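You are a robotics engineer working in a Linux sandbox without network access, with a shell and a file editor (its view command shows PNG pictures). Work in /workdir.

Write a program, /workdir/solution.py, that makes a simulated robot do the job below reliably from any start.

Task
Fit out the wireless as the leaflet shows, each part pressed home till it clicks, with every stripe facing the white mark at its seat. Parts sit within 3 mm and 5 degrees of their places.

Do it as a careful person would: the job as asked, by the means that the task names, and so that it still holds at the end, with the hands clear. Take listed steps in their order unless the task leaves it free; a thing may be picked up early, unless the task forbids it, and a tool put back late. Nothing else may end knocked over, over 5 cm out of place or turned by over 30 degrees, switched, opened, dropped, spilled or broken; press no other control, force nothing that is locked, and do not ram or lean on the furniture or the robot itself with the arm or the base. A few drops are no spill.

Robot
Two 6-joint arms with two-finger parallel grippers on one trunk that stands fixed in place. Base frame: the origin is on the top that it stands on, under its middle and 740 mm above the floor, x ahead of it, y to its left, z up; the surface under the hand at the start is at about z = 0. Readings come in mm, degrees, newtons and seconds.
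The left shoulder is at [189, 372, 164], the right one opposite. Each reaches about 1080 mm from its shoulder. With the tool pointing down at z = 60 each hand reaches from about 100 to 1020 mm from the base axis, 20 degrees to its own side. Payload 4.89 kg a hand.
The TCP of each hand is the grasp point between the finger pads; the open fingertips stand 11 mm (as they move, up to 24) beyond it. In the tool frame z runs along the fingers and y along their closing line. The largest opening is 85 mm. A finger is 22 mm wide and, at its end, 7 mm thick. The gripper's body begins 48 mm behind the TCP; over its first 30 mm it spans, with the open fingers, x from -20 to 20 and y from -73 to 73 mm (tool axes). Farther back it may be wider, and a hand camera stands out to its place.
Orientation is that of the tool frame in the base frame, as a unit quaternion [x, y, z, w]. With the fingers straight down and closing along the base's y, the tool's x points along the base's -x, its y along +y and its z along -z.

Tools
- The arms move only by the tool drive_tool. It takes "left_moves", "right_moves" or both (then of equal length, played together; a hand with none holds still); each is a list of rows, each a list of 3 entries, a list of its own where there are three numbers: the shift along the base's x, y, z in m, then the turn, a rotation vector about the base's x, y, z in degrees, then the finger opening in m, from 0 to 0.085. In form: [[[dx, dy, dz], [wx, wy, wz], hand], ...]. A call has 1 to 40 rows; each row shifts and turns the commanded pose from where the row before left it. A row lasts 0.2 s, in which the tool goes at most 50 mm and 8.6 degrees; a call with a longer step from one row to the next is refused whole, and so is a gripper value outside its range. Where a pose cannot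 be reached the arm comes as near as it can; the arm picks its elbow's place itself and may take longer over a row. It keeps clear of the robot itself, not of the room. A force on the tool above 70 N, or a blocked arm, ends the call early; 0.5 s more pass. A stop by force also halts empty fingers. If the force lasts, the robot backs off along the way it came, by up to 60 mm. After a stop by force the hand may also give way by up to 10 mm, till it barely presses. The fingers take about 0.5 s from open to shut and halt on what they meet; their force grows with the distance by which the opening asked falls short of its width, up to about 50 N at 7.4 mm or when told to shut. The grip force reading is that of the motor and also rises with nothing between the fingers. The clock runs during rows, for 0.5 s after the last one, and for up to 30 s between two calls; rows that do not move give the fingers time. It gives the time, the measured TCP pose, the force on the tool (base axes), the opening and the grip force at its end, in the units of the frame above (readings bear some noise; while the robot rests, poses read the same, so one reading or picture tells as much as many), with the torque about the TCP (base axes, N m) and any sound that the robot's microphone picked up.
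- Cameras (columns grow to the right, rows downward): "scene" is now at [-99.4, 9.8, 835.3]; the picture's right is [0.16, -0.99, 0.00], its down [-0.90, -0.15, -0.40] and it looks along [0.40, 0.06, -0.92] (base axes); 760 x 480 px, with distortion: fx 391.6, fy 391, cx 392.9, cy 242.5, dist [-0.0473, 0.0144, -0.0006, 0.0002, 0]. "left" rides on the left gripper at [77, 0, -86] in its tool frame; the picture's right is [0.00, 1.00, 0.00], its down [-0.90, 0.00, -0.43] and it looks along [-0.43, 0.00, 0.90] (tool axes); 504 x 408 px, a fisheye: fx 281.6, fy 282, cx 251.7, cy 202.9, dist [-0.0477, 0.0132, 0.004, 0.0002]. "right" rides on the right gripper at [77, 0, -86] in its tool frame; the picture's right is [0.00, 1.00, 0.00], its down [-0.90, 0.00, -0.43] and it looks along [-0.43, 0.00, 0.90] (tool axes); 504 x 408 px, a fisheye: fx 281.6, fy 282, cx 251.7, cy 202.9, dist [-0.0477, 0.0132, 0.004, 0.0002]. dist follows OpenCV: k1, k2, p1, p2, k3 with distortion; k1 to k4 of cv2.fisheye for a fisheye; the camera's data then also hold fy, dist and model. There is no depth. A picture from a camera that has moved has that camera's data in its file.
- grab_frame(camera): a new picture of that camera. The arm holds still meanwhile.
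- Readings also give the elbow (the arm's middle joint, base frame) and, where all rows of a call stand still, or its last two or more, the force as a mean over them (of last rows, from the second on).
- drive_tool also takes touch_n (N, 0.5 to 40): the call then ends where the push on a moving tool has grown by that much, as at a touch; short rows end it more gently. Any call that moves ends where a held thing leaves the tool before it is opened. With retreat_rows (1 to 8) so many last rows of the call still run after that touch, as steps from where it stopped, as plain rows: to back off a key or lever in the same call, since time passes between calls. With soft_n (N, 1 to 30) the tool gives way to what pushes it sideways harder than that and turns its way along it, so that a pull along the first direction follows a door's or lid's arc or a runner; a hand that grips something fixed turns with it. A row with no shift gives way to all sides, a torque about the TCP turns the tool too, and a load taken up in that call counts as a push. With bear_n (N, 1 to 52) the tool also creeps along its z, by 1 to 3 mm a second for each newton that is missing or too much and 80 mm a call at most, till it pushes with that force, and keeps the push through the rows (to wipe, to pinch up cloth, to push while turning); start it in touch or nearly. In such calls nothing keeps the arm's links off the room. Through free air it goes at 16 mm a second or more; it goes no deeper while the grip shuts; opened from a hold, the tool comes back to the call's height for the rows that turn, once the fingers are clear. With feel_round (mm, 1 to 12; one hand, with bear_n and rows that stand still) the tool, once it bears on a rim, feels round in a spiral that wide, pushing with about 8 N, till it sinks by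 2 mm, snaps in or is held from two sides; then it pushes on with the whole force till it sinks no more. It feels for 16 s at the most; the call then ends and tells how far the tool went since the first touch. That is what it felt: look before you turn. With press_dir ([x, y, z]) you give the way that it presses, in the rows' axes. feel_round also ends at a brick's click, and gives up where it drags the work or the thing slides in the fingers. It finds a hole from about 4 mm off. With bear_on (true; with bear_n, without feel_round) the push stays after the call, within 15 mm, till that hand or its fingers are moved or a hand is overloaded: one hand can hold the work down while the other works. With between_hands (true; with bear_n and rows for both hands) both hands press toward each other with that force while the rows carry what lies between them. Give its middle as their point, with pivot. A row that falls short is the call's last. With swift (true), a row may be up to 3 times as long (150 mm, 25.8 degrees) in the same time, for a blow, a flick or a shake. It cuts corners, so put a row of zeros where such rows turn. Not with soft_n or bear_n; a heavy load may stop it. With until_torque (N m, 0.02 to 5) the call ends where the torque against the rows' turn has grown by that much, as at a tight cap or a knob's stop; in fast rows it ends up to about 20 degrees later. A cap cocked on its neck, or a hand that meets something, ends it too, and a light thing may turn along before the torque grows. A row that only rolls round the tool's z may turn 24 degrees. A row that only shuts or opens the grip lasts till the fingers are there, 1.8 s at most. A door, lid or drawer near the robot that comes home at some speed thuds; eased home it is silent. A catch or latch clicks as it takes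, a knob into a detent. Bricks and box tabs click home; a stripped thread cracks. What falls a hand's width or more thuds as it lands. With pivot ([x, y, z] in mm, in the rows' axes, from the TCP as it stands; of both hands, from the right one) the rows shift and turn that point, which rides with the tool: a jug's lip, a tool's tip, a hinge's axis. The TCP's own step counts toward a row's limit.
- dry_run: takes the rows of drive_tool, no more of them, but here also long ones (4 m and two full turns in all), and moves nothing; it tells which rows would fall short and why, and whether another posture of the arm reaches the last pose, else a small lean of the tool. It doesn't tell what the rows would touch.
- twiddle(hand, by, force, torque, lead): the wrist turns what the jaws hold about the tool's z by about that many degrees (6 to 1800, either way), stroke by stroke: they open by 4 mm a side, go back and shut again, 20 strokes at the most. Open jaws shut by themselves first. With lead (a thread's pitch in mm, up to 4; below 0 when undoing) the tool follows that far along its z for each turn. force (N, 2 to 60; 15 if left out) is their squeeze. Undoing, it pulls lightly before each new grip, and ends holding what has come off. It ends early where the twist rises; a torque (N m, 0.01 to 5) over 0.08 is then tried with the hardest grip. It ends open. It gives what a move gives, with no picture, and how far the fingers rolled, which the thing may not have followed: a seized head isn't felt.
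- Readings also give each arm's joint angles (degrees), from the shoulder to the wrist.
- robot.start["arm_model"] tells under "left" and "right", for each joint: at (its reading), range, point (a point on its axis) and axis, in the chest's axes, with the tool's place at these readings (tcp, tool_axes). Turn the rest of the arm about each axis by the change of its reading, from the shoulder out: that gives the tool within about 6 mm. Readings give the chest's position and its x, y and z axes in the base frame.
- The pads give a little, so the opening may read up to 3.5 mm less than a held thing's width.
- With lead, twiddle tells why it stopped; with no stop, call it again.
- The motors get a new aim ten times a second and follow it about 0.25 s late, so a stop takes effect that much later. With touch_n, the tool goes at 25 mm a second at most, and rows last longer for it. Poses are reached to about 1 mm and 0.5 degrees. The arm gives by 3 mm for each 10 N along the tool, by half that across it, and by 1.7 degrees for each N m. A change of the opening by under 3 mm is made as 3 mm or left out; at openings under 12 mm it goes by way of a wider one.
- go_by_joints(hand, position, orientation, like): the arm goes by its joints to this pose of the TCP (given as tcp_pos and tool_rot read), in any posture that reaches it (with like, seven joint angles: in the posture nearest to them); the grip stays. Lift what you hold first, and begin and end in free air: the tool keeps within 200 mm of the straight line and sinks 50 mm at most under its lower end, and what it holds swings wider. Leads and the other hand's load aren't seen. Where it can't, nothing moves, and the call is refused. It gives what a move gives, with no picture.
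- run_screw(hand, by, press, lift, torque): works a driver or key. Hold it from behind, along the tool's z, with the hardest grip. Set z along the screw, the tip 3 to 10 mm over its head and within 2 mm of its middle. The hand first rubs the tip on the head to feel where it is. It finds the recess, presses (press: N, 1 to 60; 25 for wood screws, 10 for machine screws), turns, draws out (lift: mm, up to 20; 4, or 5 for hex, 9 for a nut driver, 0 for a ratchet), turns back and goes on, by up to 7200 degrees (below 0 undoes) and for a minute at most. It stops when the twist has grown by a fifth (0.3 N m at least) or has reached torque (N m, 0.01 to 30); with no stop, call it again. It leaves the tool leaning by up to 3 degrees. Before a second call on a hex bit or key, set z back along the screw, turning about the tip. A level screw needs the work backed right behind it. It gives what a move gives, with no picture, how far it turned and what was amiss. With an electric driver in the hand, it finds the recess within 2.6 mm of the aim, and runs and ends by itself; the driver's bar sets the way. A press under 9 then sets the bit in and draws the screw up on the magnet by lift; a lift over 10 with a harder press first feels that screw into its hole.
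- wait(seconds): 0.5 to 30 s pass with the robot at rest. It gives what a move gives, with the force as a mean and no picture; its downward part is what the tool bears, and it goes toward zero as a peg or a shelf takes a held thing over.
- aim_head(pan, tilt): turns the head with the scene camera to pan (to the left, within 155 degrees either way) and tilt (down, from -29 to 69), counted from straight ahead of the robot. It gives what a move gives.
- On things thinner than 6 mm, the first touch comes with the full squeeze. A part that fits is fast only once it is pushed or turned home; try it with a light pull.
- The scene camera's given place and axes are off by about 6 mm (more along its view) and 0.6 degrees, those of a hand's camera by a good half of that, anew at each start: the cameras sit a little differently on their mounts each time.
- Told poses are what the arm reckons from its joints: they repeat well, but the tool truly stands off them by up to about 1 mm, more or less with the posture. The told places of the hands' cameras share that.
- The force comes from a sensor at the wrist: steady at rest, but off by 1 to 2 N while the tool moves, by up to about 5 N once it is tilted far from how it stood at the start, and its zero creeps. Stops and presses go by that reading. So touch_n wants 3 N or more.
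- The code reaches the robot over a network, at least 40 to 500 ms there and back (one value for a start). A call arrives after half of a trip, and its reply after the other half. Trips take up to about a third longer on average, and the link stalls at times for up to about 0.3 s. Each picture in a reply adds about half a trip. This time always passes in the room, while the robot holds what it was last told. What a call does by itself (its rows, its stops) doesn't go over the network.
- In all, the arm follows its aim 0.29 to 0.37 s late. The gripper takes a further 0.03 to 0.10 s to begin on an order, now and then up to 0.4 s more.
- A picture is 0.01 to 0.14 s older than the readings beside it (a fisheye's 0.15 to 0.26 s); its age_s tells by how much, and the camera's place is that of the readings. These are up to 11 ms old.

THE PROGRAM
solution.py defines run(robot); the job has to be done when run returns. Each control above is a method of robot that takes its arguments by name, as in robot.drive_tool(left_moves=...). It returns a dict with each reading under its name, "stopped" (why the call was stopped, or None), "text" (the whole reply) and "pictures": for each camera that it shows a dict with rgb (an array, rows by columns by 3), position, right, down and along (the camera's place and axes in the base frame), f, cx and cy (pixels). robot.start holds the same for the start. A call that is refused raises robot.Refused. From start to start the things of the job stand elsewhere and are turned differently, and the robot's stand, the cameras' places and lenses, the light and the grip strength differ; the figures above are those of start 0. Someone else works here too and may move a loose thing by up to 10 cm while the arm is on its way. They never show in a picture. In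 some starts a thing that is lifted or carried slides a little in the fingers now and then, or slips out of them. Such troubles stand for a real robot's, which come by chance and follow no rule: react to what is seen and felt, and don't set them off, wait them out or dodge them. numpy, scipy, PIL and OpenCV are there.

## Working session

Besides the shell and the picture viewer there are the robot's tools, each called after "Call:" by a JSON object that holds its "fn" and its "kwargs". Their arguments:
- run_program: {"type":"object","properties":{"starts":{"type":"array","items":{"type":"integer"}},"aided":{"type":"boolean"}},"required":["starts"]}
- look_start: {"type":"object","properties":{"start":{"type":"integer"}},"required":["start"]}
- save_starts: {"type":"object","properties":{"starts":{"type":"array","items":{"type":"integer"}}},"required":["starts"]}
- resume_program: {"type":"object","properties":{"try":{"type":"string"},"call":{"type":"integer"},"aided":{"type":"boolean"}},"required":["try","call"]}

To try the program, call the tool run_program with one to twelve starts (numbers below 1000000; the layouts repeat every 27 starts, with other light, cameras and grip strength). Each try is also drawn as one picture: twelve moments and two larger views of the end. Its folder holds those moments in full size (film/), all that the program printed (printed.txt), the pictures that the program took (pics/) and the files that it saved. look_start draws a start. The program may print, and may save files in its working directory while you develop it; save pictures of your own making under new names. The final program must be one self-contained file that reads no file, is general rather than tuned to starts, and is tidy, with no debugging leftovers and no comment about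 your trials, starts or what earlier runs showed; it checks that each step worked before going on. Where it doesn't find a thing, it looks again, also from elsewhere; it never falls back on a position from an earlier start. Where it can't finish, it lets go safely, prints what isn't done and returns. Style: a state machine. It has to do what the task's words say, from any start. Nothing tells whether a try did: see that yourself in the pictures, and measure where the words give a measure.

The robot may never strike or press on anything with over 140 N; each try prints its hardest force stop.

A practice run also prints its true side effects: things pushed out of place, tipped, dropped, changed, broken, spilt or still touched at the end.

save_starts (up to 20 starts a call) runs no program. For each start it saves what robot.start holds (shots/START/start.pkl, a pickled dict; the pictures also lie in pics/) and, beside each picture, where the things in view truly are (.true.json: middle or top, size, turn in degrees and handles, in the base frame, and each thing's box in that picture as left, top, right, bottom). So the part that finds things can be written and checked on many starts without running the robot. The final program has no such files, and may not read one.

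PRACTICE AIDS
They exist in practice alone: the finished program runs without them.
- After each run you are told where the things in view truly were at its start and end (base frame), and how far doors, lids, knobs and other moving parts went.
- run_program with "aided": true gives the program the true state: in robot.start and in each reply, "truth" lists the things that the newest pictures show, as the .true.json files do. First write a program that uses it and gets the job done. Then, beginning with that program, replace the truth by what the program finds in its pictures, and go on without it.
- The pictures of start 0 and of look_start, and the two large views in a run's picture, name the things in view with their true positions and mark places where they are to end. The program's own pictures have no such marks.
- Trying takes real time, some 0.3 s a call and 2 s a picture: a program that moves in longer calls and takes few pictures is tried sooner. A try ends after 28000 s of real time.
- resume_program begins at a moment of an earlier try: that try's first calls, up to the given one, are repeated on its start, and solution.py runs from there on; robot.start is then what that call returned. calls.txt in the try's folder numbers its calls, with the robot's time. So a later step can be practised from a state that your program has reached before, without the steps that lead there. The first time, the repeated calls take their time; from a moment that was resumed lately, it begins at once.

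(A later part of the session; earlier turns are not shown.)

```bash
cd /workdir && cat src/m_job.py
```

```text
# ---------------------------------------------------------------- the job

@dataclass
class Step:
    """A part and its seat, as the leaflet shows them."""
    kind: Kind
    place: str
    foot: tuple  # where the part's foot ends, in the case's frame
    entry: float  # how far above that it first meets its seat

    @property
    def seat(self):
        return shift(self.foot)


def plug_step(kind, place, socket):
    return Step(kind, place, (*SOCKETS[socket], SOCKET_TOP - BASE_LOW), BASE_LOW)


STEPS = [plug_step(RED, "V1", 0), plug_step(GOLD, "V2", 1), plug_step(GREY, "V3", 2),
         plug_step(BLUE, "V5", 4), plug_step(CLEAR, "V4", 3),
         plug_step(GREEN, "LONG", 5), plug_step(ORANGE, "MEDIUM", 6),
         Step(CAN, "LONG", (*SOCKETS[5], PLATE), 67), Step(CAN, "MEDIUM", (*SOCKETS[6], PLATE), 67),
         Step(DIAL, "its shaft", (*SHAFTS[0], 54), 12),
         Step(KNOB, "VOLUME", (*SHAFTS[1], 54), 12), Step(KNOB, "TONE", (*SHAFTS[2], 54), 12)]
MOST_TROUBLES = 7  # for one step
IN_SEAT = 4.5  # a part that comes this near to its seat has surely gone in
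MAYBE_IN_SEAT = 9.5  # one that is stopped up to here may have, if it has slid down in the fingers
KEY_PLAY = 15.7  # how far a plug turns to each side in its socket before the click


class Job:
    """The state machine: each state is a method that returns the next one."""

    def __init__(self, robot):
        self.bench = Bench()
        self.body = Body(robot, self.bench)
        self.lookout = Lookout(self.body, self.bench)
        self.bench.parts = [Part(step.kind) for step in STEPS]
        self.to_do, self.undone = list(STEPS), []
        self.step = self.part = self.hold = self.arm = None
        self.last_seen = self.seat_tool = self.free_force = self.stuck = None
        self.only_moving = self.surely_in = False
        self.troubles, self.searches, self.moves, self.empty_places = 0, 0, 0, []

    def run(self):
        state = self.start
        while state:
            try:
                state = state()
            except (Trouble, self.body.robot.Refused) as trouble:
                print(f"{state.__name__}: {trouble}")
                self.troubles += 1
                if isinstance(trouble, Lost):
                    self.lose_part()
                self.stuck = state if isinstance(trouble, NoWay) else None
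                state = self.finish if self.troubles > MOST_TROUBLES + 5 else self.recover

    # -- getting to know the bench

    def start(self):
        for arm in self.body.arms:
            self.bench.make_room_for(arm.balls()[0])
            self.body.glide(arm, shift(Z * (SURVEY_HEIGHT - arm.pose[2, 3])) @ arm.pose)
        return self.survey

    def survey(self):
        bench = self.bench
        views = self.lookout.tour()
        score, (x, y, yaw) = Map(views, PLATE, WHOLE_BENCH, 5).best(CASE_PATTERN, 15, np.arange(0, 360, 8))
        if score < 0.5:
            raise Trouble("the case was not found")
        bench.case = upright([x, y, 0], yaw)
        bench.find_fixtures(views, [LEAFLET])
        bench.unexplored = bench.unexplored[LEAFLET in bench.fixtures:]
        views += self.lookout.calibrate()
        bench.find_fixtures(views, [LEAFLET, COFFER] + RACKS)
        bench.find_parts(views, WHOLE_BENCH, bench.parts)
        bench.unexplored = bench.unexplored[:-1]
        return self.next_step

    def next_step(self):
        if not self.to_do:
            return self.finish
        self.step = step = self.to_do.pop(0)
        self.troubles, self.searches, self.moves, self.empty_places = 0, 0, 0, []
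        for arm in self.body.arms:
            arm.shunned, arm.caution = [], 0.0
        if any(other.place == step.place for other in self.undone):
            self.undone.append(step)
            return self.next_step
        seat = transform(self.bench.case, step.foot)
        self.part = min((part for part in self.bench.loose_parts() if part.kind is step.kind),
                        key=lambda part: part.distance(seat) + 2000 * (part.pose is None))
        self.last_seen = seat if self.part.pose is None else self.part.middle
        return self.approach

    def lose_part(self):
        if self.part.pose is not None:
            self.last_seen = self.part.middle
            self.empty_places.append(cylinder(shift(self.last_seen), -30, 30, 25))
        self.part.pose = None

    def search(self):
        """Looks for the part round where it was last seen, and after that all over the bench."""
        bench, self.searches = self.bench, self.searches + 1
        if self.searches % 2:
            view = self.lookout.view_of(self.last_seen * [1, 1, 0], [330])
            self.check_case(view)
            bench.find_parts_near(view, self.last_seen, 230, self.empty_places)
        else:
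            self.raise_hands()
            views = self.lookout.tour()
            self.lookout.find_case_again()
            bench.find_fixtures(views, [LEAFLET, COFFER] + RACKS)
            bench.find_parts(views, WHOLE_BENCH, bench.loose_parts(), self.empty_places)
            self.empty_places = []
        if self.part.pose is None and not self.searches % 2:
            raise Trouble(f"the {self.part.kind.name} was not found")
        return self.approach

    def check_case(self, view):
        """Makes sure of the case's place. Returns whether it is where it was."""
        stayed = self.lookout.case_stayed(view, self.hold.kind.solids(self.hold.place) if self.hold else ())
        if not stayed:
            self.lookout.find_case_again()
        return stayed

    # -- picking up

    @property
    def hover(self):
        """How far above its seat a part clears all that stands on the case."""
        tops = [part.seat[2, 3] + part.kind.length for part in self.bench.parts if part.seat is not None]
        return max(tops + [SOCKET_TOP + 20]) + 32 - self.step.foot[2]

    def seatings(self, arm, held, width, any_yaw):
        """Tool poses that seat a part which is held so, and the cost of each."""
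        tools = self.bench.case @ self.step.seat @ spins(range(0, 360, 10) if any_yaw else [0]) @ inverse(held)
        return tools, seat_costs(arm, self.bench, tools, width, self.hover)

    def can_seat(self, arm, grip, any_yaw):
        return np.isfinite(self.seatings(arm, inverse(grip.tool), grip.width, any_yaw)[1]).any()

    def plan_pick(self):
        """An arm and a grip that lead on to the seat, or else ones that bring the part into the open."""
        kind, arms = self.part.kind, self.body.arms
        if kind.lies:
            givers = [arm for arm in arms if self.can_seat(arm.other, top_grip(kind, 0), True)]
            plan = givers and plan_pick(givers, self.bench, self.part, pick_grips(kind, True))
        else:
            plan = plan_pick(arms, self.bench, self.part, pick_grips(kind, True),
                             lambda arm, grip: self.can_seat(arm, grip, not kind.striped))
        self.only_moving = not plan
        for gap in (2.0, -1.5, -5.0):
            plan = plan or plan_pick(arms, self.bench, self.part, pick_grips(kind, False), least_gap=gap)
        if not plan:
            raise Lost(f"no grip on the {kind.name}")
        return plan

    def approach(self):
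        """Brings a hand over the part, and has a close look at it."""
        body, part = self.body, self.part
        if part.pose is None:
            return self.search
        if part.kind is CAN and not part.mouth_known:
            self.lookout.find_mouth(part)
        self.arm, grip = self.plan_pick()
        goal = part.pose @ grip.tool
        body.set_opening(self.arm, grip.opening)
        body.travel(self.arm, goal @ shift(-Z * APPROACH), rest=3, then=goal)
        if part not in self.bench.find_parts_near(body.look(self.arm), part.middle):
            raise Lost(f"the {part.kind.name} is not where it was")
        return self.grasp

    def grasp(self):
        body, part, kind = self.body, self.part, self.part.kind
        arm, grip = self.plan_pick()
        goal = part.pose @ grip.tool
        above = goal @ shift(-Z * APPROACH)
        move, rotvec = difference(arm.pose, above)
        if arm is not self.arm or np.linalg.norm(move) > 45 or np.linalg.norm(rotvec) > 35 or kind is CAN and not part.mouth_known:
            self.moves += 1
            if self.moves > 3:
                self.moves = 0
                raise Trouble(f"the {kind.name} is seen at another place each time")
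            return self.approach
        body.set_opening(arm, grip.opening)
        body.glide(arm, above)
        body.glide(arm, goal @ shift(-Z * 45), rest=1)
        if body.feel(arm, goal, 6) and np.linalg.norm(arm.pose[:3, 3] - goal[:3, 3]) > 3:
            raise Trouble(f"a finger met something beside the {kind.name}")
        self.hold = take(body, arm, kind, grip, not kind.lies)
        if self.hold is None:
            raise Trouble(f"the fingers missed the {kind.name}")
        self.last_seen, part.pose = part.middle, None
        body.glide(arm, above, rest=3)
        if not self.look_at_hold():
            body.glide(arm, shift(Z * 50) @ above)
            arm.load = np.concatenate([kind.balls(pose) for pose in self.hold.swung()[::9]])
        if self.only_moving:
            return self.lay_down
        return self.pass_to_top if kind.lies else self.come_over_seat

    def look_at_hold(self):
        """Has the hand's own camera tell how it holds the part. Returns whether it could."""
        hold, view = self.hold, self.body.look(self.hold.arm)
        if hold.kind.lies:
            seen = hold.refit([view], (1, 1, 4, 3, 3), np.outer([0, -12, 12, -24, 24], Z))
        else:
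            seen = hold.refit([view], (1.5, 1.5, 0.7, 0.5, 0.5), np.outer([0, -6, 6], hold.pose[0, :3]))
        if not seen:
            print(f"the {hold.kind.name} is felt in the hand, but not seen")
        if hold.kind is DIAL:
            hold.pose, hold.stripe_known = inverse(hold.arm.pose) @ dial_turned(view, hold.place)[0], True
        return seen

    # -- from hand to hand

    def pass_part(self, grips, to_top):
        giver = self.hold.arm
        self.hold = pass_on(self.body, self.hold, grips, to_top)
        self.body.glide(giver, giver.pose @ shift(-Z * APPROACH), rest=1)

    def pass_to_top(self):
        """The other hand takes the part by its top; if the stripe is known, so that it can seat it."""
        hold = self.hold
        side = bearing(inverse(hold.pose)[:3, 2])
        grips = [top_grip(hold.kind, side + roll) for roll in range(0, 360, 30)]
        for grip, roll in zip(grips, range(0, 360, 30)):
            grip.cost = 4 * abs(np.cos(np.radians(roll)))
        if hold.stripe_known:
            grips = [grip for grip in grips if all(self.can_seat(hold.arm.other, replace(grip, tool=spin @ grip.tool), False)
                                                   for spin in spins((-6, 6)))]
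        self.pass_part(grips, True)
        return self.measure

    def pass_back(self):
        kind = self.hold.kind
        self.pass_part([cross_grip(kind, foot_height(kind), side, flip) for side in range(0, 360, 30) for flip in (False, True)], False)
        return self.pass_to_top if self.troubles <= MOST_TROUBLES else self.lay_down

    def measure(self):
        if self.hold.kind.lies:
            measure(self.body, self.hold)
        else:
            self.look_at_hold()
        return self.come_over_seat

    def lay_down(self):
        """Lays the part on free wood."""
        body, hold, arm = self.body, self.hold, self.hold.arm
        if hold.from_top and hold.kind.lies:
            return self.pass_back
        places = itertools.islice(plan_resting(arm, self.bench, hold.kind, hold.pose), 6)
        body.travel_to_any((arm, shift(Z * APPROACH) @ place @ inverse(hold.pose)) for place in places)
        body.feel(arm, shift(-Z * (APPROACH + 6)) @ arm.pose, 4)
        yaw = bearing(hold.place[:3, 2 if hold.kind.lies else 0])
        self.part.pose, self.hold = hold.kind.resting(*hold.kind.middle(hold.place)[:2], yaw), None
        self.part.mouth_known = False
        let_go(body, arm, 16)
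        body.glide(arm, arm.pose @ shift(-Z * APPROACH))
        for each in body.arms:
            each.shunned = []
        self.troubles += 1
        return self.approach if self.troubles <= MOST_TROUBLES else self.recover

    # -- seating

    def come_over_seat(self):
        body, hold, arm = self.body, self.hold, self.hold.arm
        tools, costs = self.seatings(arm, hold.pose, hold.width, not hold.kind.striped)
        if not np.isfinite(costs).any():
            self.troubles += 1
            return self.pass_back if hold.kind.lies else self.lay_down
        self.seat_tool = inverse(self.bench.case) @ tools[costs.argmin()]
        body.travel(arm, self.over_seat(self.hover), rest=3, then=self.over_seat(0))
        if not self.check_case(body.look(arm)):
            self.troubles += 1
            return self.come_over_seat if self.troubles <= MOST_TROUBLES else self.recover
        return self.lower

    def over_seat(self, height):
        return shift(Z * height) @ self.bench.case @ self.seat_tool

    def height_over_seat(self):
        return self.hold.arm.pose[2, 3] - self.over_seat(0)[2, 3]

    def lower(self):
        """Lowers the part by feel till it stands in its seat."""
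        body, arm, name, entry = self.body, self.hold.arm, self.hold.kind.name, self.step.entry
        if body.feel(arm, self.over_seat(entry + 12), 7):
            raise Trouble(f"the {name} met something above its seat")
        body.run_rows(arm, [], rest=1)
        if not self.lookout.case_stayed(body.look(arm), self.hold.kind.solids(self.hold.place)) and self.troubles < 2:
            raise Trouble("the case is not where it was")
        body.settle(arm, self.over_seat(entry + 12))
        body.heard, self.free_force, self.surely_in = "", arm.force, False
        for _ in range(3):
            height = self.height_over_seat()
            body.feel(arm, shift(-Z * (height + 4)) @ arm.pose, 5)
            print('touch at', round(self.height_over_seat(), 1), arm.force, body.heard)  # DEV
            if body.clicked() or not IN_SEAT < self.height_over_seat() < height - 1:
                break
        if body.clicked():
            return self.press
        return self.feel_round if self.height_over_seat() > (MAYBE_IN_SEAT if self.hold.kind.lies else IN_SEAT) else self.align

    def feel_round(self):
        """Feels for the seat round where the part has met its rim."""
        body, arm, height = self.body, self.hold.arm, self.height_over_seat()
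        body.run_rows(arm, [], rest=3, bear_n=10, feel_round=6, press_dir=[0, 0, -1])
        print('felt', round(self.height_over_seat(), 1), np.round(arm.pose[:2, 3] - self.over_seat(0)[:2, 3], 1), body.heard)  # DEV
        if body.clicked():
            return self.press
        if self.height_over_seat() > MAYBE_IN_SEAT:
            raise Trouble(f"the {self.hold.kind.name} does not go in")
        self.surely_in = self.height_over_seat() < height - 5
        return self.align

    def align(self):
        """Turns the stripe to the mark; after the click that can't be done."""
        self.surely_in |= self.height_over_seat() < IN_SEAT or self.hold.kind is CAN
        if self.hold.kind.striped:
            self.body.ease_off(self.hold.arm, self.free_force)
            self.centre_key() if self.hold.kind.plugs else self.turn_dial()
        return self.press

    def centre_key(self):
        """Feels how far the plug's key lets it turn to each side, and turns it to the middle of that play."""
        body, arm = self.body, self.hold.arm
        axis, start, solids = transform(self.bench.case, self.step.foot), arm.pose, self.bench.solids()
        axis[:2] += (arm.pose - self.over_seat(0))[:2, 3]

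        def turned():
            return difference(start, arm.pose)[1][2]

        middles = []
        for way in (1, -1):
            q = joint_angles(arm.hand, shift(axis) @ spins(way * np.array([0, 7, 14, 21])) @ shift(-axis) @ start)
            if np.isnan(q).any() or np.ptp(q) > 400 or not arm.fits(q, solids, 1.0, hand_balls(arm.width)).all():
                continue
            if (body.swivel(arm, axis, 9 * way - turned(), 3.0, rest=1, until_torque=0.3)
                    and body.swivel(arm, axis, 14 * way, 0.4, rest=1, until_torque=0.3)):
                raise Trouble(f"the {self.hold.kind.name}'s key is not in its keyway")
            middles.append(turned() - way * KEY_PLAY)
            print('key', round(turned(), 1), arm.torque[2], np.round(arm.force - self.free_force, 1))  # DEV
            self.surely_in = True
        print('keymid', round(np.mean(middles or [0.0]), 1))  # DEV
        body.swivel(arm, axis, np.mean(middles or [0.0]) - turned(), rest=3)

    def turn_dial(self):
        for _ in range(4):
            self.look_at_hold()
            off = wrap(bearing(self.bench.case[:3, 0]) - bearing(self.hold.place[:3, 0]))
            print('align', round(off, 1))  # DEV
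            if abs(off) < 1.2:
                return
            self.body.swivel(self.hold.arm, self.hold.place[:3, 3], off, rest=3)
        raise Trouble("the dial does not turn to its mark")

    def press(self):
        """Presses the part home and lets it go."""
        body, arm = self.body, self.hold.arm
        clicked = body.push_home(arm, self.free_force, 2.5)
        if not clicked and not self.surely_in:
            self.troubles += -(self.troubles + 1) % 3 * (not self.hold.kind.lies)
            raise Trouble(f"the {self.hold.kind.name} does not click")
        self.part.seat, self.hold, self.arm = self.step.seat, None, arm
        let_go(body, arm, RELEASE)
        body.glide(arm, shift(Z * 85) @ arm.pose, rest=1)
        return self.inspect if clicked else self.tamp

    def tamp(self):
        """Presses on the top of a part that stands in its seat, with the fingers shut."""
        body, arm, kind = self.body, self.arm, self.part.kind
        tools, costs = self.seatings(arm, inverse(frame(Z * (kind.length + fingertip(0) + 12), -Z)), 0, True)
        above = tools[costs.argmin()]
        body.set_opening(arm, 0)
        body.travel(arm, shift(Z * 40) @ above)
        body.feel(arm, shift(-Z * 18) @ above, 5)
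        clicked = body.push_home(arm, self.free_force, 6.0)
        body.glide(arm, shift(Z * 60) @ above)
        body.set_opening(arm, 40)
        if not clicked:
            print(f"the {kind.name} does not click")
            self.undone.append(self.step)
        return self.inspect

    def inspect(self):
        """Looks at the seated part, from the side of its mark if that can be done."""
        kind, part = self.part.kind, self.part
        for sides in ((0, -20, 20), (-50, 50), (120, 180, 240)):
            pose = self.bench.case @ part.seat
            leans = (50, 40, 25) if kind.lies else (10, 20, 30)
            sights = np.concatenate([leaning(lean, bearing(-pose[:3, 1]) + np.array(sides)) for lean in leans])
            try:
                view = self.lookout.view_of(transform(pose, Z * min(35, kind.length)), [190, 230], sights,
                                            np.repeat([0, 300, 900], len(sides)))
            except NoWay:
                continue
            self.check_case(view)
            pose = self.bench.case @ part.seat
            fitted, share = fit_outline(kind, [(view, WORLD)], pose, (1, 1, 3, 1, 1))
            turned = 0.0
            if kind.plugs:
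                index, contrast = stripe_in(shade_round(view, fitted, -90 + np.arange(-45.0, 46)))
                turned = index - 45
            elif kind.striped:
                turned = wrap(bearing(dial_turned(view, fitted)[0][:3, 0]) - bearing(pose[:3, 0]))
            print('inspect', kind.name, round(share, 2), np.round((inverse(pose) @ fitted)[:3, 3], 1), round(turned, 1))  # DEV
            if share > 0.3:
                return self.next_step
        part.seat, self.last_seen = None, pose[:3, 3]
        raise Lost(f"the {kind.name} is not seen in its seat")

    # -- when something goes wrong, and at the end

    def raise_hands(self):
        """Draws each hand that stands low back along its fingers, or straight up from the case."""
        for arm in self.body.arms:
            if solid_gap(arm.balls()[:, ALL_LINKS:], self.bench.solids())[0] < TRANSIT_GAP:
                near_case = case_solids(self.bench.case)[0].distance(arm.pose[:3, 3] * [1, 1, 0]) < 0
                self.body.glide(arm, shift(Z * self.hover if near_case else -arm.pose[:3, 2] * APPROACH) @ arm.pose)

    def recover(self):
        body, hold = self.body, self.hold
        body.run_rows(body.left, [], rest=2)
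        if hold and not len(hold.arm.load):
            self.last_seen, self.hold, self.searches = hold.kind.middle(hold.place), None, 0
        for arm in body.arms:
            if arm.opening == 0 and not (self.hold and self.hold.arm is arm):
                let_go(body, arm, 12 if arm.width > 10 else 40)
        if self.step is None:
            return self.survey if self.troubles <= MOST_TROUBLES else self.finish
        self.raise_hands()
        if self.part.seat is not None:
            return self.next_step
        if self.hold is None:
            if self.troubles <= MOST_TROUBLES:
                return self.approach
            self.undone.append(self.step)
            return self.next_step
        if self.troubles > MOST_TROUBLES or self.troubles % 3 == 0 or self.stuck == self.pass_to_top and not any(arm.caution for arm in body.arms):
            return self.lay_down
        return self.measure if hold.from_top else self.pass_to_top

    def finish(self):
        """Takes the hands clear and tells what is not done."""
        if self.step and self.part.seat is None and self.step not in self.undone:
            self.undone.append(self.step)
        for step in self.undone + self.to_do:
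            print(f"Not done: {step.kind.name} at {step.place}")
        return None


def run(robot):
    Job(robot).run()
```

```bash
cd /workdir && cat src/j_grips.py src/l_hands.py
```

```text
# ---------------------------------------------------------------- choosing grips and places

APPROACH = 70.0  # the straight way along the fingers to a grip
RELEASE = 8.0  # how much the fingers open to let a seated part go


@dataclass
class Grip:
    """A way to hold a part: the tool's pose in the part's frame, and the hand's opening on the way there."""
    tool: np.ndarray
    width: float
    opening: float
    cost: float = 0.0


def cross_grip(kind, height, side, flip=False, pitch=0.0, depth=10.0):
    """The fingers come from this side of the part and reach past its axis by depth."""
    width = kind.width_at(height - 10, height + 10)
    tool = frame(Z * height, -heading(side), Z if flip else -Z) @ turn(Y * pitch) @ shift(Z * (depth - fingertip(width)))
    return Grip(tool, width, width + 22, 4 * flip + 0.25 * abs(pitch) + 1.6 * (10 - depth))


def top_grip(kind, roll, pitch=0.0):
    """The fingers come from the part's top; a pitch turns the hand about the middle of what they hold."""
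    width = kind.width_at(kind.hold - 22, kind.hold + 12)
    tool = frame(Z * (kind.hold - 16), -Z, heading(roll)) @ turn(Y * pitch) @ shift(-Z * (16 + 0.15 * abs(pitch)))
    return Grip(tool, width, width + 20, 0.8 * abs(pitch))


def foot_height(kind):
    """Where a part is best held crosswise."""
    return 23.0 if kind.plugs else 17.0


@lru_cache(2)
def pick_grips(kind, top_free):
    """The grips for a part that rests on the bench; with top_free, those that leave its top to the other hand."""
    if kind.lies:
        best, grips = foot_height(kind), []
        for height in np.arange(best - 6, kind.hold - 36, 6.0) if top_free else np.arange(6, kind.length - 4, 8.0):
            for side, *rest in itertools.product((0, -12, 12, -24, 24), (False, True), (0, -15, 15, -30, 30, -45, 45), (10, 5)):
                grips.append(cross_grip(kind, height, side, *rest))
                grips[-1].cost += 0.4 * abs(side) + 0.6 * abs(height - best) * top_free
    else:
        grips = [top_grip(kind, roll, pitch) for roll in range(0, 360, 10) for pitch in (0, -12, 12, -24, 24, -36, 36)]
    spares = [(22, 0, 0), (12, 0, 4), (12, -3, 6), (12, 3, 6), (6, 0, 10)]  # opening beyond the width, offset, cost
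    return [Grip(grip.tool @ shift(Y * aside), grip.width, grip.width + spare, grip.cost + cost)
            for grip in grips for spare, aside, cost in spares]


def plan_pick(arms, bench, part, grips, useful=None, least_gap=2.0):
    """The arm and the grip that take a resting part best, or None; useful(arm, grip) may rule some out."""
    tools = part.pose @ np.array([grip.tool for grip in grips])
    solids = bench.solids(but=[part])
    floor, others, own = solids[:1], solids[1:], part.kind.solids(part.pose)
    options = [(arm, arm.reach(tools, APPROACH)) for arm in arms]
    costs = np.concatenate([arm.travel_cost(q) / 100 + [grip.cost for grip in grips] for arm, q in options])
    order = np.argsort(costs)[:np.isfinite(costs).sum()]
    best_cost, best = np.inf, None
    for first in range(0, len(order), 200):
        batch = order[first:first + 200]
        if costs[batch[0]] > best_cost:
            break
        chosen = batch % len(grips)
        opened, shut = (np.array([hand_balls(getattr(grips[i], name)) for i in chosen]) for name in ("opening", "width"))
        for balls in (opened, shut):
            balls[..., :3] = balls[..., :3] @ tools[chosen, :3, :3].transpose(0, 2, 1) + tools[chosen, None, :3, 3]
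        gap = np.minimum(solid_gap(opened, others, 12.0), solid_gap(opened, own, 12.0) + 4)
        good = (gap > least_gap) & (solid_gap(shut, floor) > 1.5)
        total = np.where(good, costs[batch] + 0.5 * np.maximum(9 - gap, 0) ** 2, np.inf)
        for k in np.argsort(total):
            if total[k] >= best_cost:
                break
            (arm, _), grip = options[batch[k] // len(grips)], grips[chosen[k]]
            way = arm.reach(tools[chosen[k]] @ np.array([shift(-Z * back) for back in (0, 12, 30, APPROACH)]))
            if arm.fits(way, solids, min(least_gap, 1.0), hand_balls(grip.opening)).all() and (not useful or useful(arm, grip)):
                best_cost, best = total[k], (arm, grip)
    return best


def seat_costs(arm, bench, tools, width, hover):
    """The cost of each of the tool poses over a seat; infinite where the arm can't come down to it from the hover."""
    solids, hand = bench.solids(), hand_balls(width + RELEASE)
    q = [arm.reach(shift(Z * height) @ tools) for height in (0, hover / 3, hover)]
    good = np.abs(q[0] - q[2]).max(1) < 60
    for postures in q:
        good[good] = ~np.isnan(postures[good, 0])
        if good.any():
            good[good] = arm.fits(postures[good], solids, 2.0, hand)
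    costs = np.full(len(tools), np.inf)
    if good.any():
        gap = solid_gap(place_balls(tools[good], hand), solids, 15.0)
        costs[good] = arm.travel_cost(q[2][good]) + 60 * (15 - gap)
    return costs


def meeting_poses(bench, upper):
    """Poses in mid-air for a part whose top leans toward the upper arm, and what speaks against each."""
    places = np.array(list(itertools.product((230, 310, 390), range(-300, 301, 100), (120, 180, 250))), float)
    places = places[solid_gap(np.insert(places, 3, 0, 1)[:, None], bench.solids(), 99.0) > 65]
    axes = np.concatenate([-leaning(lean, upper.side * np.array([50, 70, 90, 115, 140])) for lean in (30, 45, 60)])
    turns = (np.array([frame(0 * Z, axis) for axis in axes])[:, None] @ spins(range(0, 360, 20))).reshape(-1, 4, 4)
    poses = np.tile(turns, (len(places), 1, 1))
    poses[:, :3, 3] = np.repeat(places, len(turns), 0)
    over_case = case_solids(bench.case)[0].distance(poses[:, :3, 3] * [1, 1, 0]) < 50
    return poses, 2 * poses[:, 2, 3] + 500 * over_case + 5 * np.abs(angle_between(poses[:, :3, 2], Z) - 45)


def plan_pass(giver, bench, held, grips, upper):
    """Ways to pass a part on: its pose in mid-air and the taker's grip, the best first."""
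    taker, solids = giver.other, bench.solids()
    giving = place_balls(inverse(held), np.concatenate([hand_balls(giver.width), hand_balls(giver.width + 22)]))
    backs = np.array([shift(-Z * back) for back in (0, 20, 45)])
    gaps = np.array([ball_gap(place_balls(grip.tool @ backs, hand_balls(grip.opening)), giving).min() for grip in grips])
    grips = [(grip, 30 * grip.cost + 60 * max(12 - gap, 0)) for grip, gap in zip(grips, gaps) if gap > 3]
    if not grips:
        return
    poses, costs = meeting_poses(bench, upper)
    tools = poses @ inverse(held)
    q = giver.reach(tools, APPROACH)
    keep = ~np.isnan(q[:, 0]) & (tools[:, 2, 2] < -0.4)
    poses, q, costs = poses[keep], q[keep], costs[keep] + giver.travel_cost(q[keep])
    taking = np.concatenate([taker.reach(poses @ grip.tool, APPROACH) for grip, _ in grips])
    total = np.concatenate([np.where((poses @ grip.tool)[:, 2, 2] < -0.4, costs + cost, np.inf) for grip, cost in grips])
    total += taker.travel_cost(taking)
    hand, apart = hand_balls(grips[0][0].opening), ARMS_GAP + max(giver.caution, taker.caution)

    def test(batch):
        gives, takes = q[batch % len(q)], taking[batch]
        good = giver.fits(gives, solids, TRANSIT_GAP) & taker.fits(takes, solids, TRANSIT_GAP, hand)
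        if good.any():
            a, b = giver.balls(gives[good]), taker.balls(takes[good], hand)
            backed = [arm.reach(tool_poses(arm.hand, at[good]) @ shift(-Z * APPROACH)) for arm, at in ((giver, gives), (taker, takes))]
            good[good] = ((np.minimum(ball_gap(a[:, :ALL_LINKS], b), ball_gap(a, b[:, :ALL_LINKS])) > apart)
                          & giver.fits(backed[0], solids, 15) & taker.fits(backed[1], solids, 15, hand))
        return good

    for i in in_order(total, test, 4000):
        yield poses[i % len(q)], grips[i // len(q)][0]


def plan_resting(arm, bench, kind, held):
    """Poses on free wood where the arm can lay a part down, the best first; if need be it touches with one end."""
    places = grid(np.arange(200, 481, 35), np.arange(-450, 451, 35), 20).reshape(-1, 3)
    solids = bench.solids()
    room = solid_gap(np.insert(places, 3, 0, 1)[:, None], solids[1:] + column("left") + column("right"), 110.0)
    places = places[np.argsort(0.05 * np.abs(places[:, 1]) - room)[:12]]
    hand, turns = hand_balls(arm.width + 16), spins(range(0, 360, 6) if kind.lies else [0])
    for slope in (0, -12, 12, -24, 24, -36, 36) if kind.lies else (0,):
        poses = np.array([kind.resting(x, y, yaw, slope) for x, y, _ in places for yaw in range(0, 360, 30)])
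        poses = poses @ turns[np.argmin((poses[0] @ turns @ inverse(held))[:, 2, 2])]
        tools = poses @ inverse(held)
        q = arm.reach(tools, APPROACH)
        gaps = solid_gap(place_balls(tools, np.concatenate([hand, arm.load])), solids[1:], 50.0)
        q[gaps < 10] = np.nan
        yield from (poses[i] for i in in_order(arm.travel_cost(q) - 40 * gaps, lambda batch: arm.fits(q[batch], solids, 1.0, hand)))


# ---------------------------------------------------------------- holding a part

PADS = 14.0  # how far beyond the TCP the pads hold a part
SHOWN_ROLLS = np.array([-120.0, 0.0, 120.0])
SIDE_ANGLES = np.arange(-80.0, 81.0)


@dataclass
class Hold:
    """A part in a hand, with its pose in the tool's frame."""
    arm: Arm
    kind: Kind
    pose: np.ndarray
    width: float
    from_top: bool
    stripe_known: bool = False

    @property
    def place(self):
        return self.arm.pose @ self.pose

    def swung(self):
        """The poses that the part may have taken by swinging between the pads and sliding in them."""
        held_at = transform(inverse(self.pose), Z * PADS)[2]
        turns = np.array([turn(Y * angle) for angle in range(-90, 91, 10)]) @ shift(-self.pose[:3, 3]) @ self.pose
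        return np.concatenate([shift(Z * depth) @ turns @ shift(-Z * (held_at + slide))
                               for depth in (PADS, PADS + 8) for slide in (-16, -8, 0, 8, 16)])

    def best_fit(self, views, guesses, slack):
        """How plainly the views show the part near the best of the guesses, and its pose; the first is favoured."""
        fits = []
        for guess in guesses:
            pose, share = fit_outline(self.kind, [(view, self.arm.pose) for view in views], guess, slack, reach=4.0)
            colour = colour_fit(self.kind, views, self.arm.pose @ pose) if self.kind.lies else share + 0.3
            fits.append(((share + colour) / 2 - 0.03 * bool(fits), pose))
        return max(fits, key=lambda fit: fit[0])

    def refit(self, views, slack, shifts=((0, 0, 0),)):
        """Corrects the pose by views of the part in the hand, trying it shifted too. Returns whether they show it."""
        score, pose = self.best_fit(views, [self.pose @ shift(by) for by in shifts], slack)
        if score < 0.55 and self.kind.lies:
            guesses = sorted(self.swung(), key=lambda guess: -colour_fit(self.kind, views, self.arm.pose @ guess))
            score, pose = self.best_fit(views, [pose] + guesses[:10], (4, 4, 6, 6, 6))
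            print('  swung?', round(score, 2), round(angle_between(pose[:3, 2], self.pose[:3, 2])))  # DEV
        if score > 0.45:
            self.pose, self.arm.load = pose, self.kind.balls(pose)
        return score > 0.45


def take(body, arm, kind, grip, from_top):
    """Shuts the hand on a part. Returns the hold, or None if the fingers don't stand at its width."""
    body.set_opening(arm, 0)
    if abs(arm.width - grip.width + 1) > 4:
        return None
    pose = inverse(grip.tool)
    pose[1, 3] = 0
    arm.load = kind.balls(pose)
    return Hold(arm, kind, pose, arm.width, from_top)


def let_go(body, arm, spare):
    arm.load = NO_BALLS
    body.set_opening(arm, arm.width + spare)


def pass_on(body, hold, grips, to_top):
    """Passes the part to the other hand, which takes it with one of the grips. Returns the new hold."""
    giver, taker, kind = hold.arm, hold.arm.other, hold.kind
    for place, grip in itertools.islice(plan_pass(giver, body.bench, hold.pose, grips, taker if to_top else giver), 5):
        try:
            body.set_opening(taker, grip.opening)
            body.travel(giver, place @ inverse(hold.pose))
            body.travel(taker, place @ grip.tool @ shift(-Z * APPROACH), rest=3, keep_other=True)
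            break
        except NoWay:
            continue
    else:
        raise NoWay("the hands can't meet")
    if not hold.refit([body.look(giver), body.look(taker)], (3, 3, 4, 4, 4)):
        raise Trouble(f"the {kind.name} is not seen in the hand")
    if angle_between(hold.place[:3, 2], place[:3, 2]) > 15:
        raise Trouble(f"the {kind.name} has swung in the hand")
    goal = hold.place @ grip.tool
    body.glide(taker, goal @ shift(-Z * 50), rest=0)
    if body.feel(taker, goal, 7):
        body.glide(taker, goal @ shift(-Z * APPROACH))
        raise Trouble("the hands touched")
    body.settle(taker, goal)
    new = take(body, taker, kind, grip, to_top)
    if new is None:
        body.set_opening(taker, grip.opening)
        body.glide(taker, goal @ shift(-Z * APPROACH))
        raise Trouble(f"the other hand did not get the {kind.name}")
    new.stripe_known = hold.stripe_known
    let_go(body, giver, 22)
    return new


def side_sights(bench, place, height):
    """Lines of sight across a held part, with a cost for those that have no plain wood behind it."""
    target = transform(place, Z * height)
    sights = np.concatenate([leaning(lean, range(0, 360, 24)) for lean in (12, 28, 44, 60)])
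    across = np.abs(angle_between(sights, place[:3, 2]) - 90)
    sights, across = sights[across < 28], across[across < 28]
    behind = np.stack([target + sights * ((z - target[2]) / sights[:, 2:]) for z in (0, 50)], 1)
    clutter = solid_gap(np.insert(behind, 3, 0, 2), bench.solids()[1:] + column("left") + column("right") + MAST, 50.0)
    return target, sights, 12 * across + 8 * (50 - np.maximum(clutter, 0))


def present(body, hold):
    """Brings a part held by its top before the other hand's camera, where it can be rolled all round."""
    arm, bench, solids = hold.arm, body.bench, body.bench.solids()
    places, costs = meeting_poses(bench, arm)
    places, costs = np.concatenate([[hold.place], places[::6]]), np.append(-1000.0, costs[::6])
    q = arm.reach(places @ inverse(hold.pose))
    rolls = np.arange(-150, 151, 30)

    def rolled(posture):
        return np.column_stack([np.tile(posture[:5], (len(rolls), 1)), rolls])

    def test(batch):
        return np.array([arm.fits(rolled(q[i]), solids, 15).all() for i in batch])

    for i in itertools.islice(in_order(costs + arm.travel_cost(q), test, 200), 6):
        swept = arm.balls(rolled(q[i]), hand_balls(hold.width))
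        swept = np.concatenate([swept[0], swept[1:, -12:].reshape(-1, 4), swept[1:, ALL_LINKS:-12:5].reshape(-1, 4)])
        target, sights, extras = side_sights(bench, places[i], foot_height(hold.kind) + 12)
        if not len(sights):
            continue
        goals = list(itertools.islice(body.viewpoints([arm.other], target, [150, 180], sights, extras, swept), 4))
        try:
            if goals and i > 0:
                body.travel(arm, places[i] @ inverse(hold.pose))
            return body.travel_to_any(goals, keep_other=True)
        except NoWay:
            continue
    raise NoWay("the other camera can't get a look at the part")


@dataclass
class Sighting:
    """A held part as one view shows it: its pose and the eye in the tool's frame, and the shades round its base."""
    pose: np.ndarray
    eye: np.ndarray
    facing: float
    shades: np.ndarray


def sight_held(body, hold, roll):
    body.roll(hold.arm, roll)
    view, tool = body.look(hold.arm.other), hold.arm.pose
    score, pose = hold.best_fit([view], [hold.pose @ shift(Z * along) for along in (0, -4, 4)], (3, 3, 3, 3, 3))
    print('  sight', round(score, 2))  # DEV
    if score < 0.45:
        hold.refit([view, body.look(hold.arm)], (3, 3, 4, 4, 4))
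        raise Trouble(f"the {hold.kind.name} is not where it should be in the hand")
    facing = bearing(transform(inverse(tool @ pose), view.eye))
    return Sighting(pose, transform(inverse(tool), view.eye), facing, shade_round(view, tool @ pose, facing + SIDE_ANGLES))


def agreed_pose(kind, sightings):
    """The pose that sightings from all round agree on, and how far they differ from it at the part's foot.

    Each tells only where the axis lies across its line of sight, and all share an error of the other arm.
    """
    ends, misfits = [], []
    for height in (0.0, kind.hold):
        points = np.array([transform(each.pose, Z * height) for each in sightings])
        across = unit(np.cross(Z, np.array([each.eye for each in sightings]) - points))[:, :2]
        rows, seen = np.column_stack([across, np.ones(len(points))]), np.sum(across * points[:, :2], 1)
        answer = np.linalg.lstsq(rows, seen, rcond=None)[0]
        ends.append(np.array([*answer[:2], np.median(points[:, 2])]))
        misfits.append(np.abs(rows @ answer - seen).max())
    return frame(ends[0], ends[1] - ends[0], sightings[0].pose[:3, 0]), misfits[0]


def measure(body, hold):
    """Finds how a part sits in the grip on its top, and where its stripe is, while the hand rolls it round."""
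    arm, kind = hold.arm, hold.kind
    present(body, hold)
    rolls = SHOWN_ROLLS[::-1] if arm.roll > 0 else SHOWN_ROLLS
    sightings = [sight_held(body, hold, roll) for roll in rolls]
    hold.pose = agreed_pose(kind, sightings)[0]
    if kind.striped:
        gloss = np.median([each.shades for each in sightings], 0)
        stripes = [stripe_in(each.shades - gloss) for each in sightings]
        best = int(np.argmax([contrast for _, contrast in stripes]))
        dull = 60 + np.argmin(np.convolve(gloss, np.ones(25), "same")[60:101] + 0.02 * np.abs(np.arange(-20, 21)))
        roll = np.clip(wrap(rolls[best] + stripes[best][0] - dull), -168, 168)
        sightings.append(sight_held(body, hold, roll))
        expected = stripes[best][0] - wrap(roll - rolls[best])
        first = int(np.clip(expected - 28, 0, len(SIDE_ANGLES) - 57))
        index, contrast = stripe_in(sightings[-1].shades[first:first + 57])
        index += first
        print('stripes', np.round(stripes, 2).tolist(), 'expected', round(expected, 1), 'seen', round(index, 1), round(contrast, 2))  # DEV
        if contrast < 0.3 or abs(index - expected) > 12:
            raise Trouble(f"the {kind.name}'s stripe was not made out")
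        pose, misfit = agreed_pose(kind, sightings)
        stripe = sightings[-1].pose[:3, :3] @ heading(sightings[-1].facing + SIDE_ANGLES[0] + index)
        hold.pose, hold.stripe_known = frame(pose[:3, 3], pose[:3, 2], np.cross(pose[:3, 2], stripe)), True
        print('misfit', round(misfit, 2))  # DEV
    arm.load = kind.balls(hold.pose)
```

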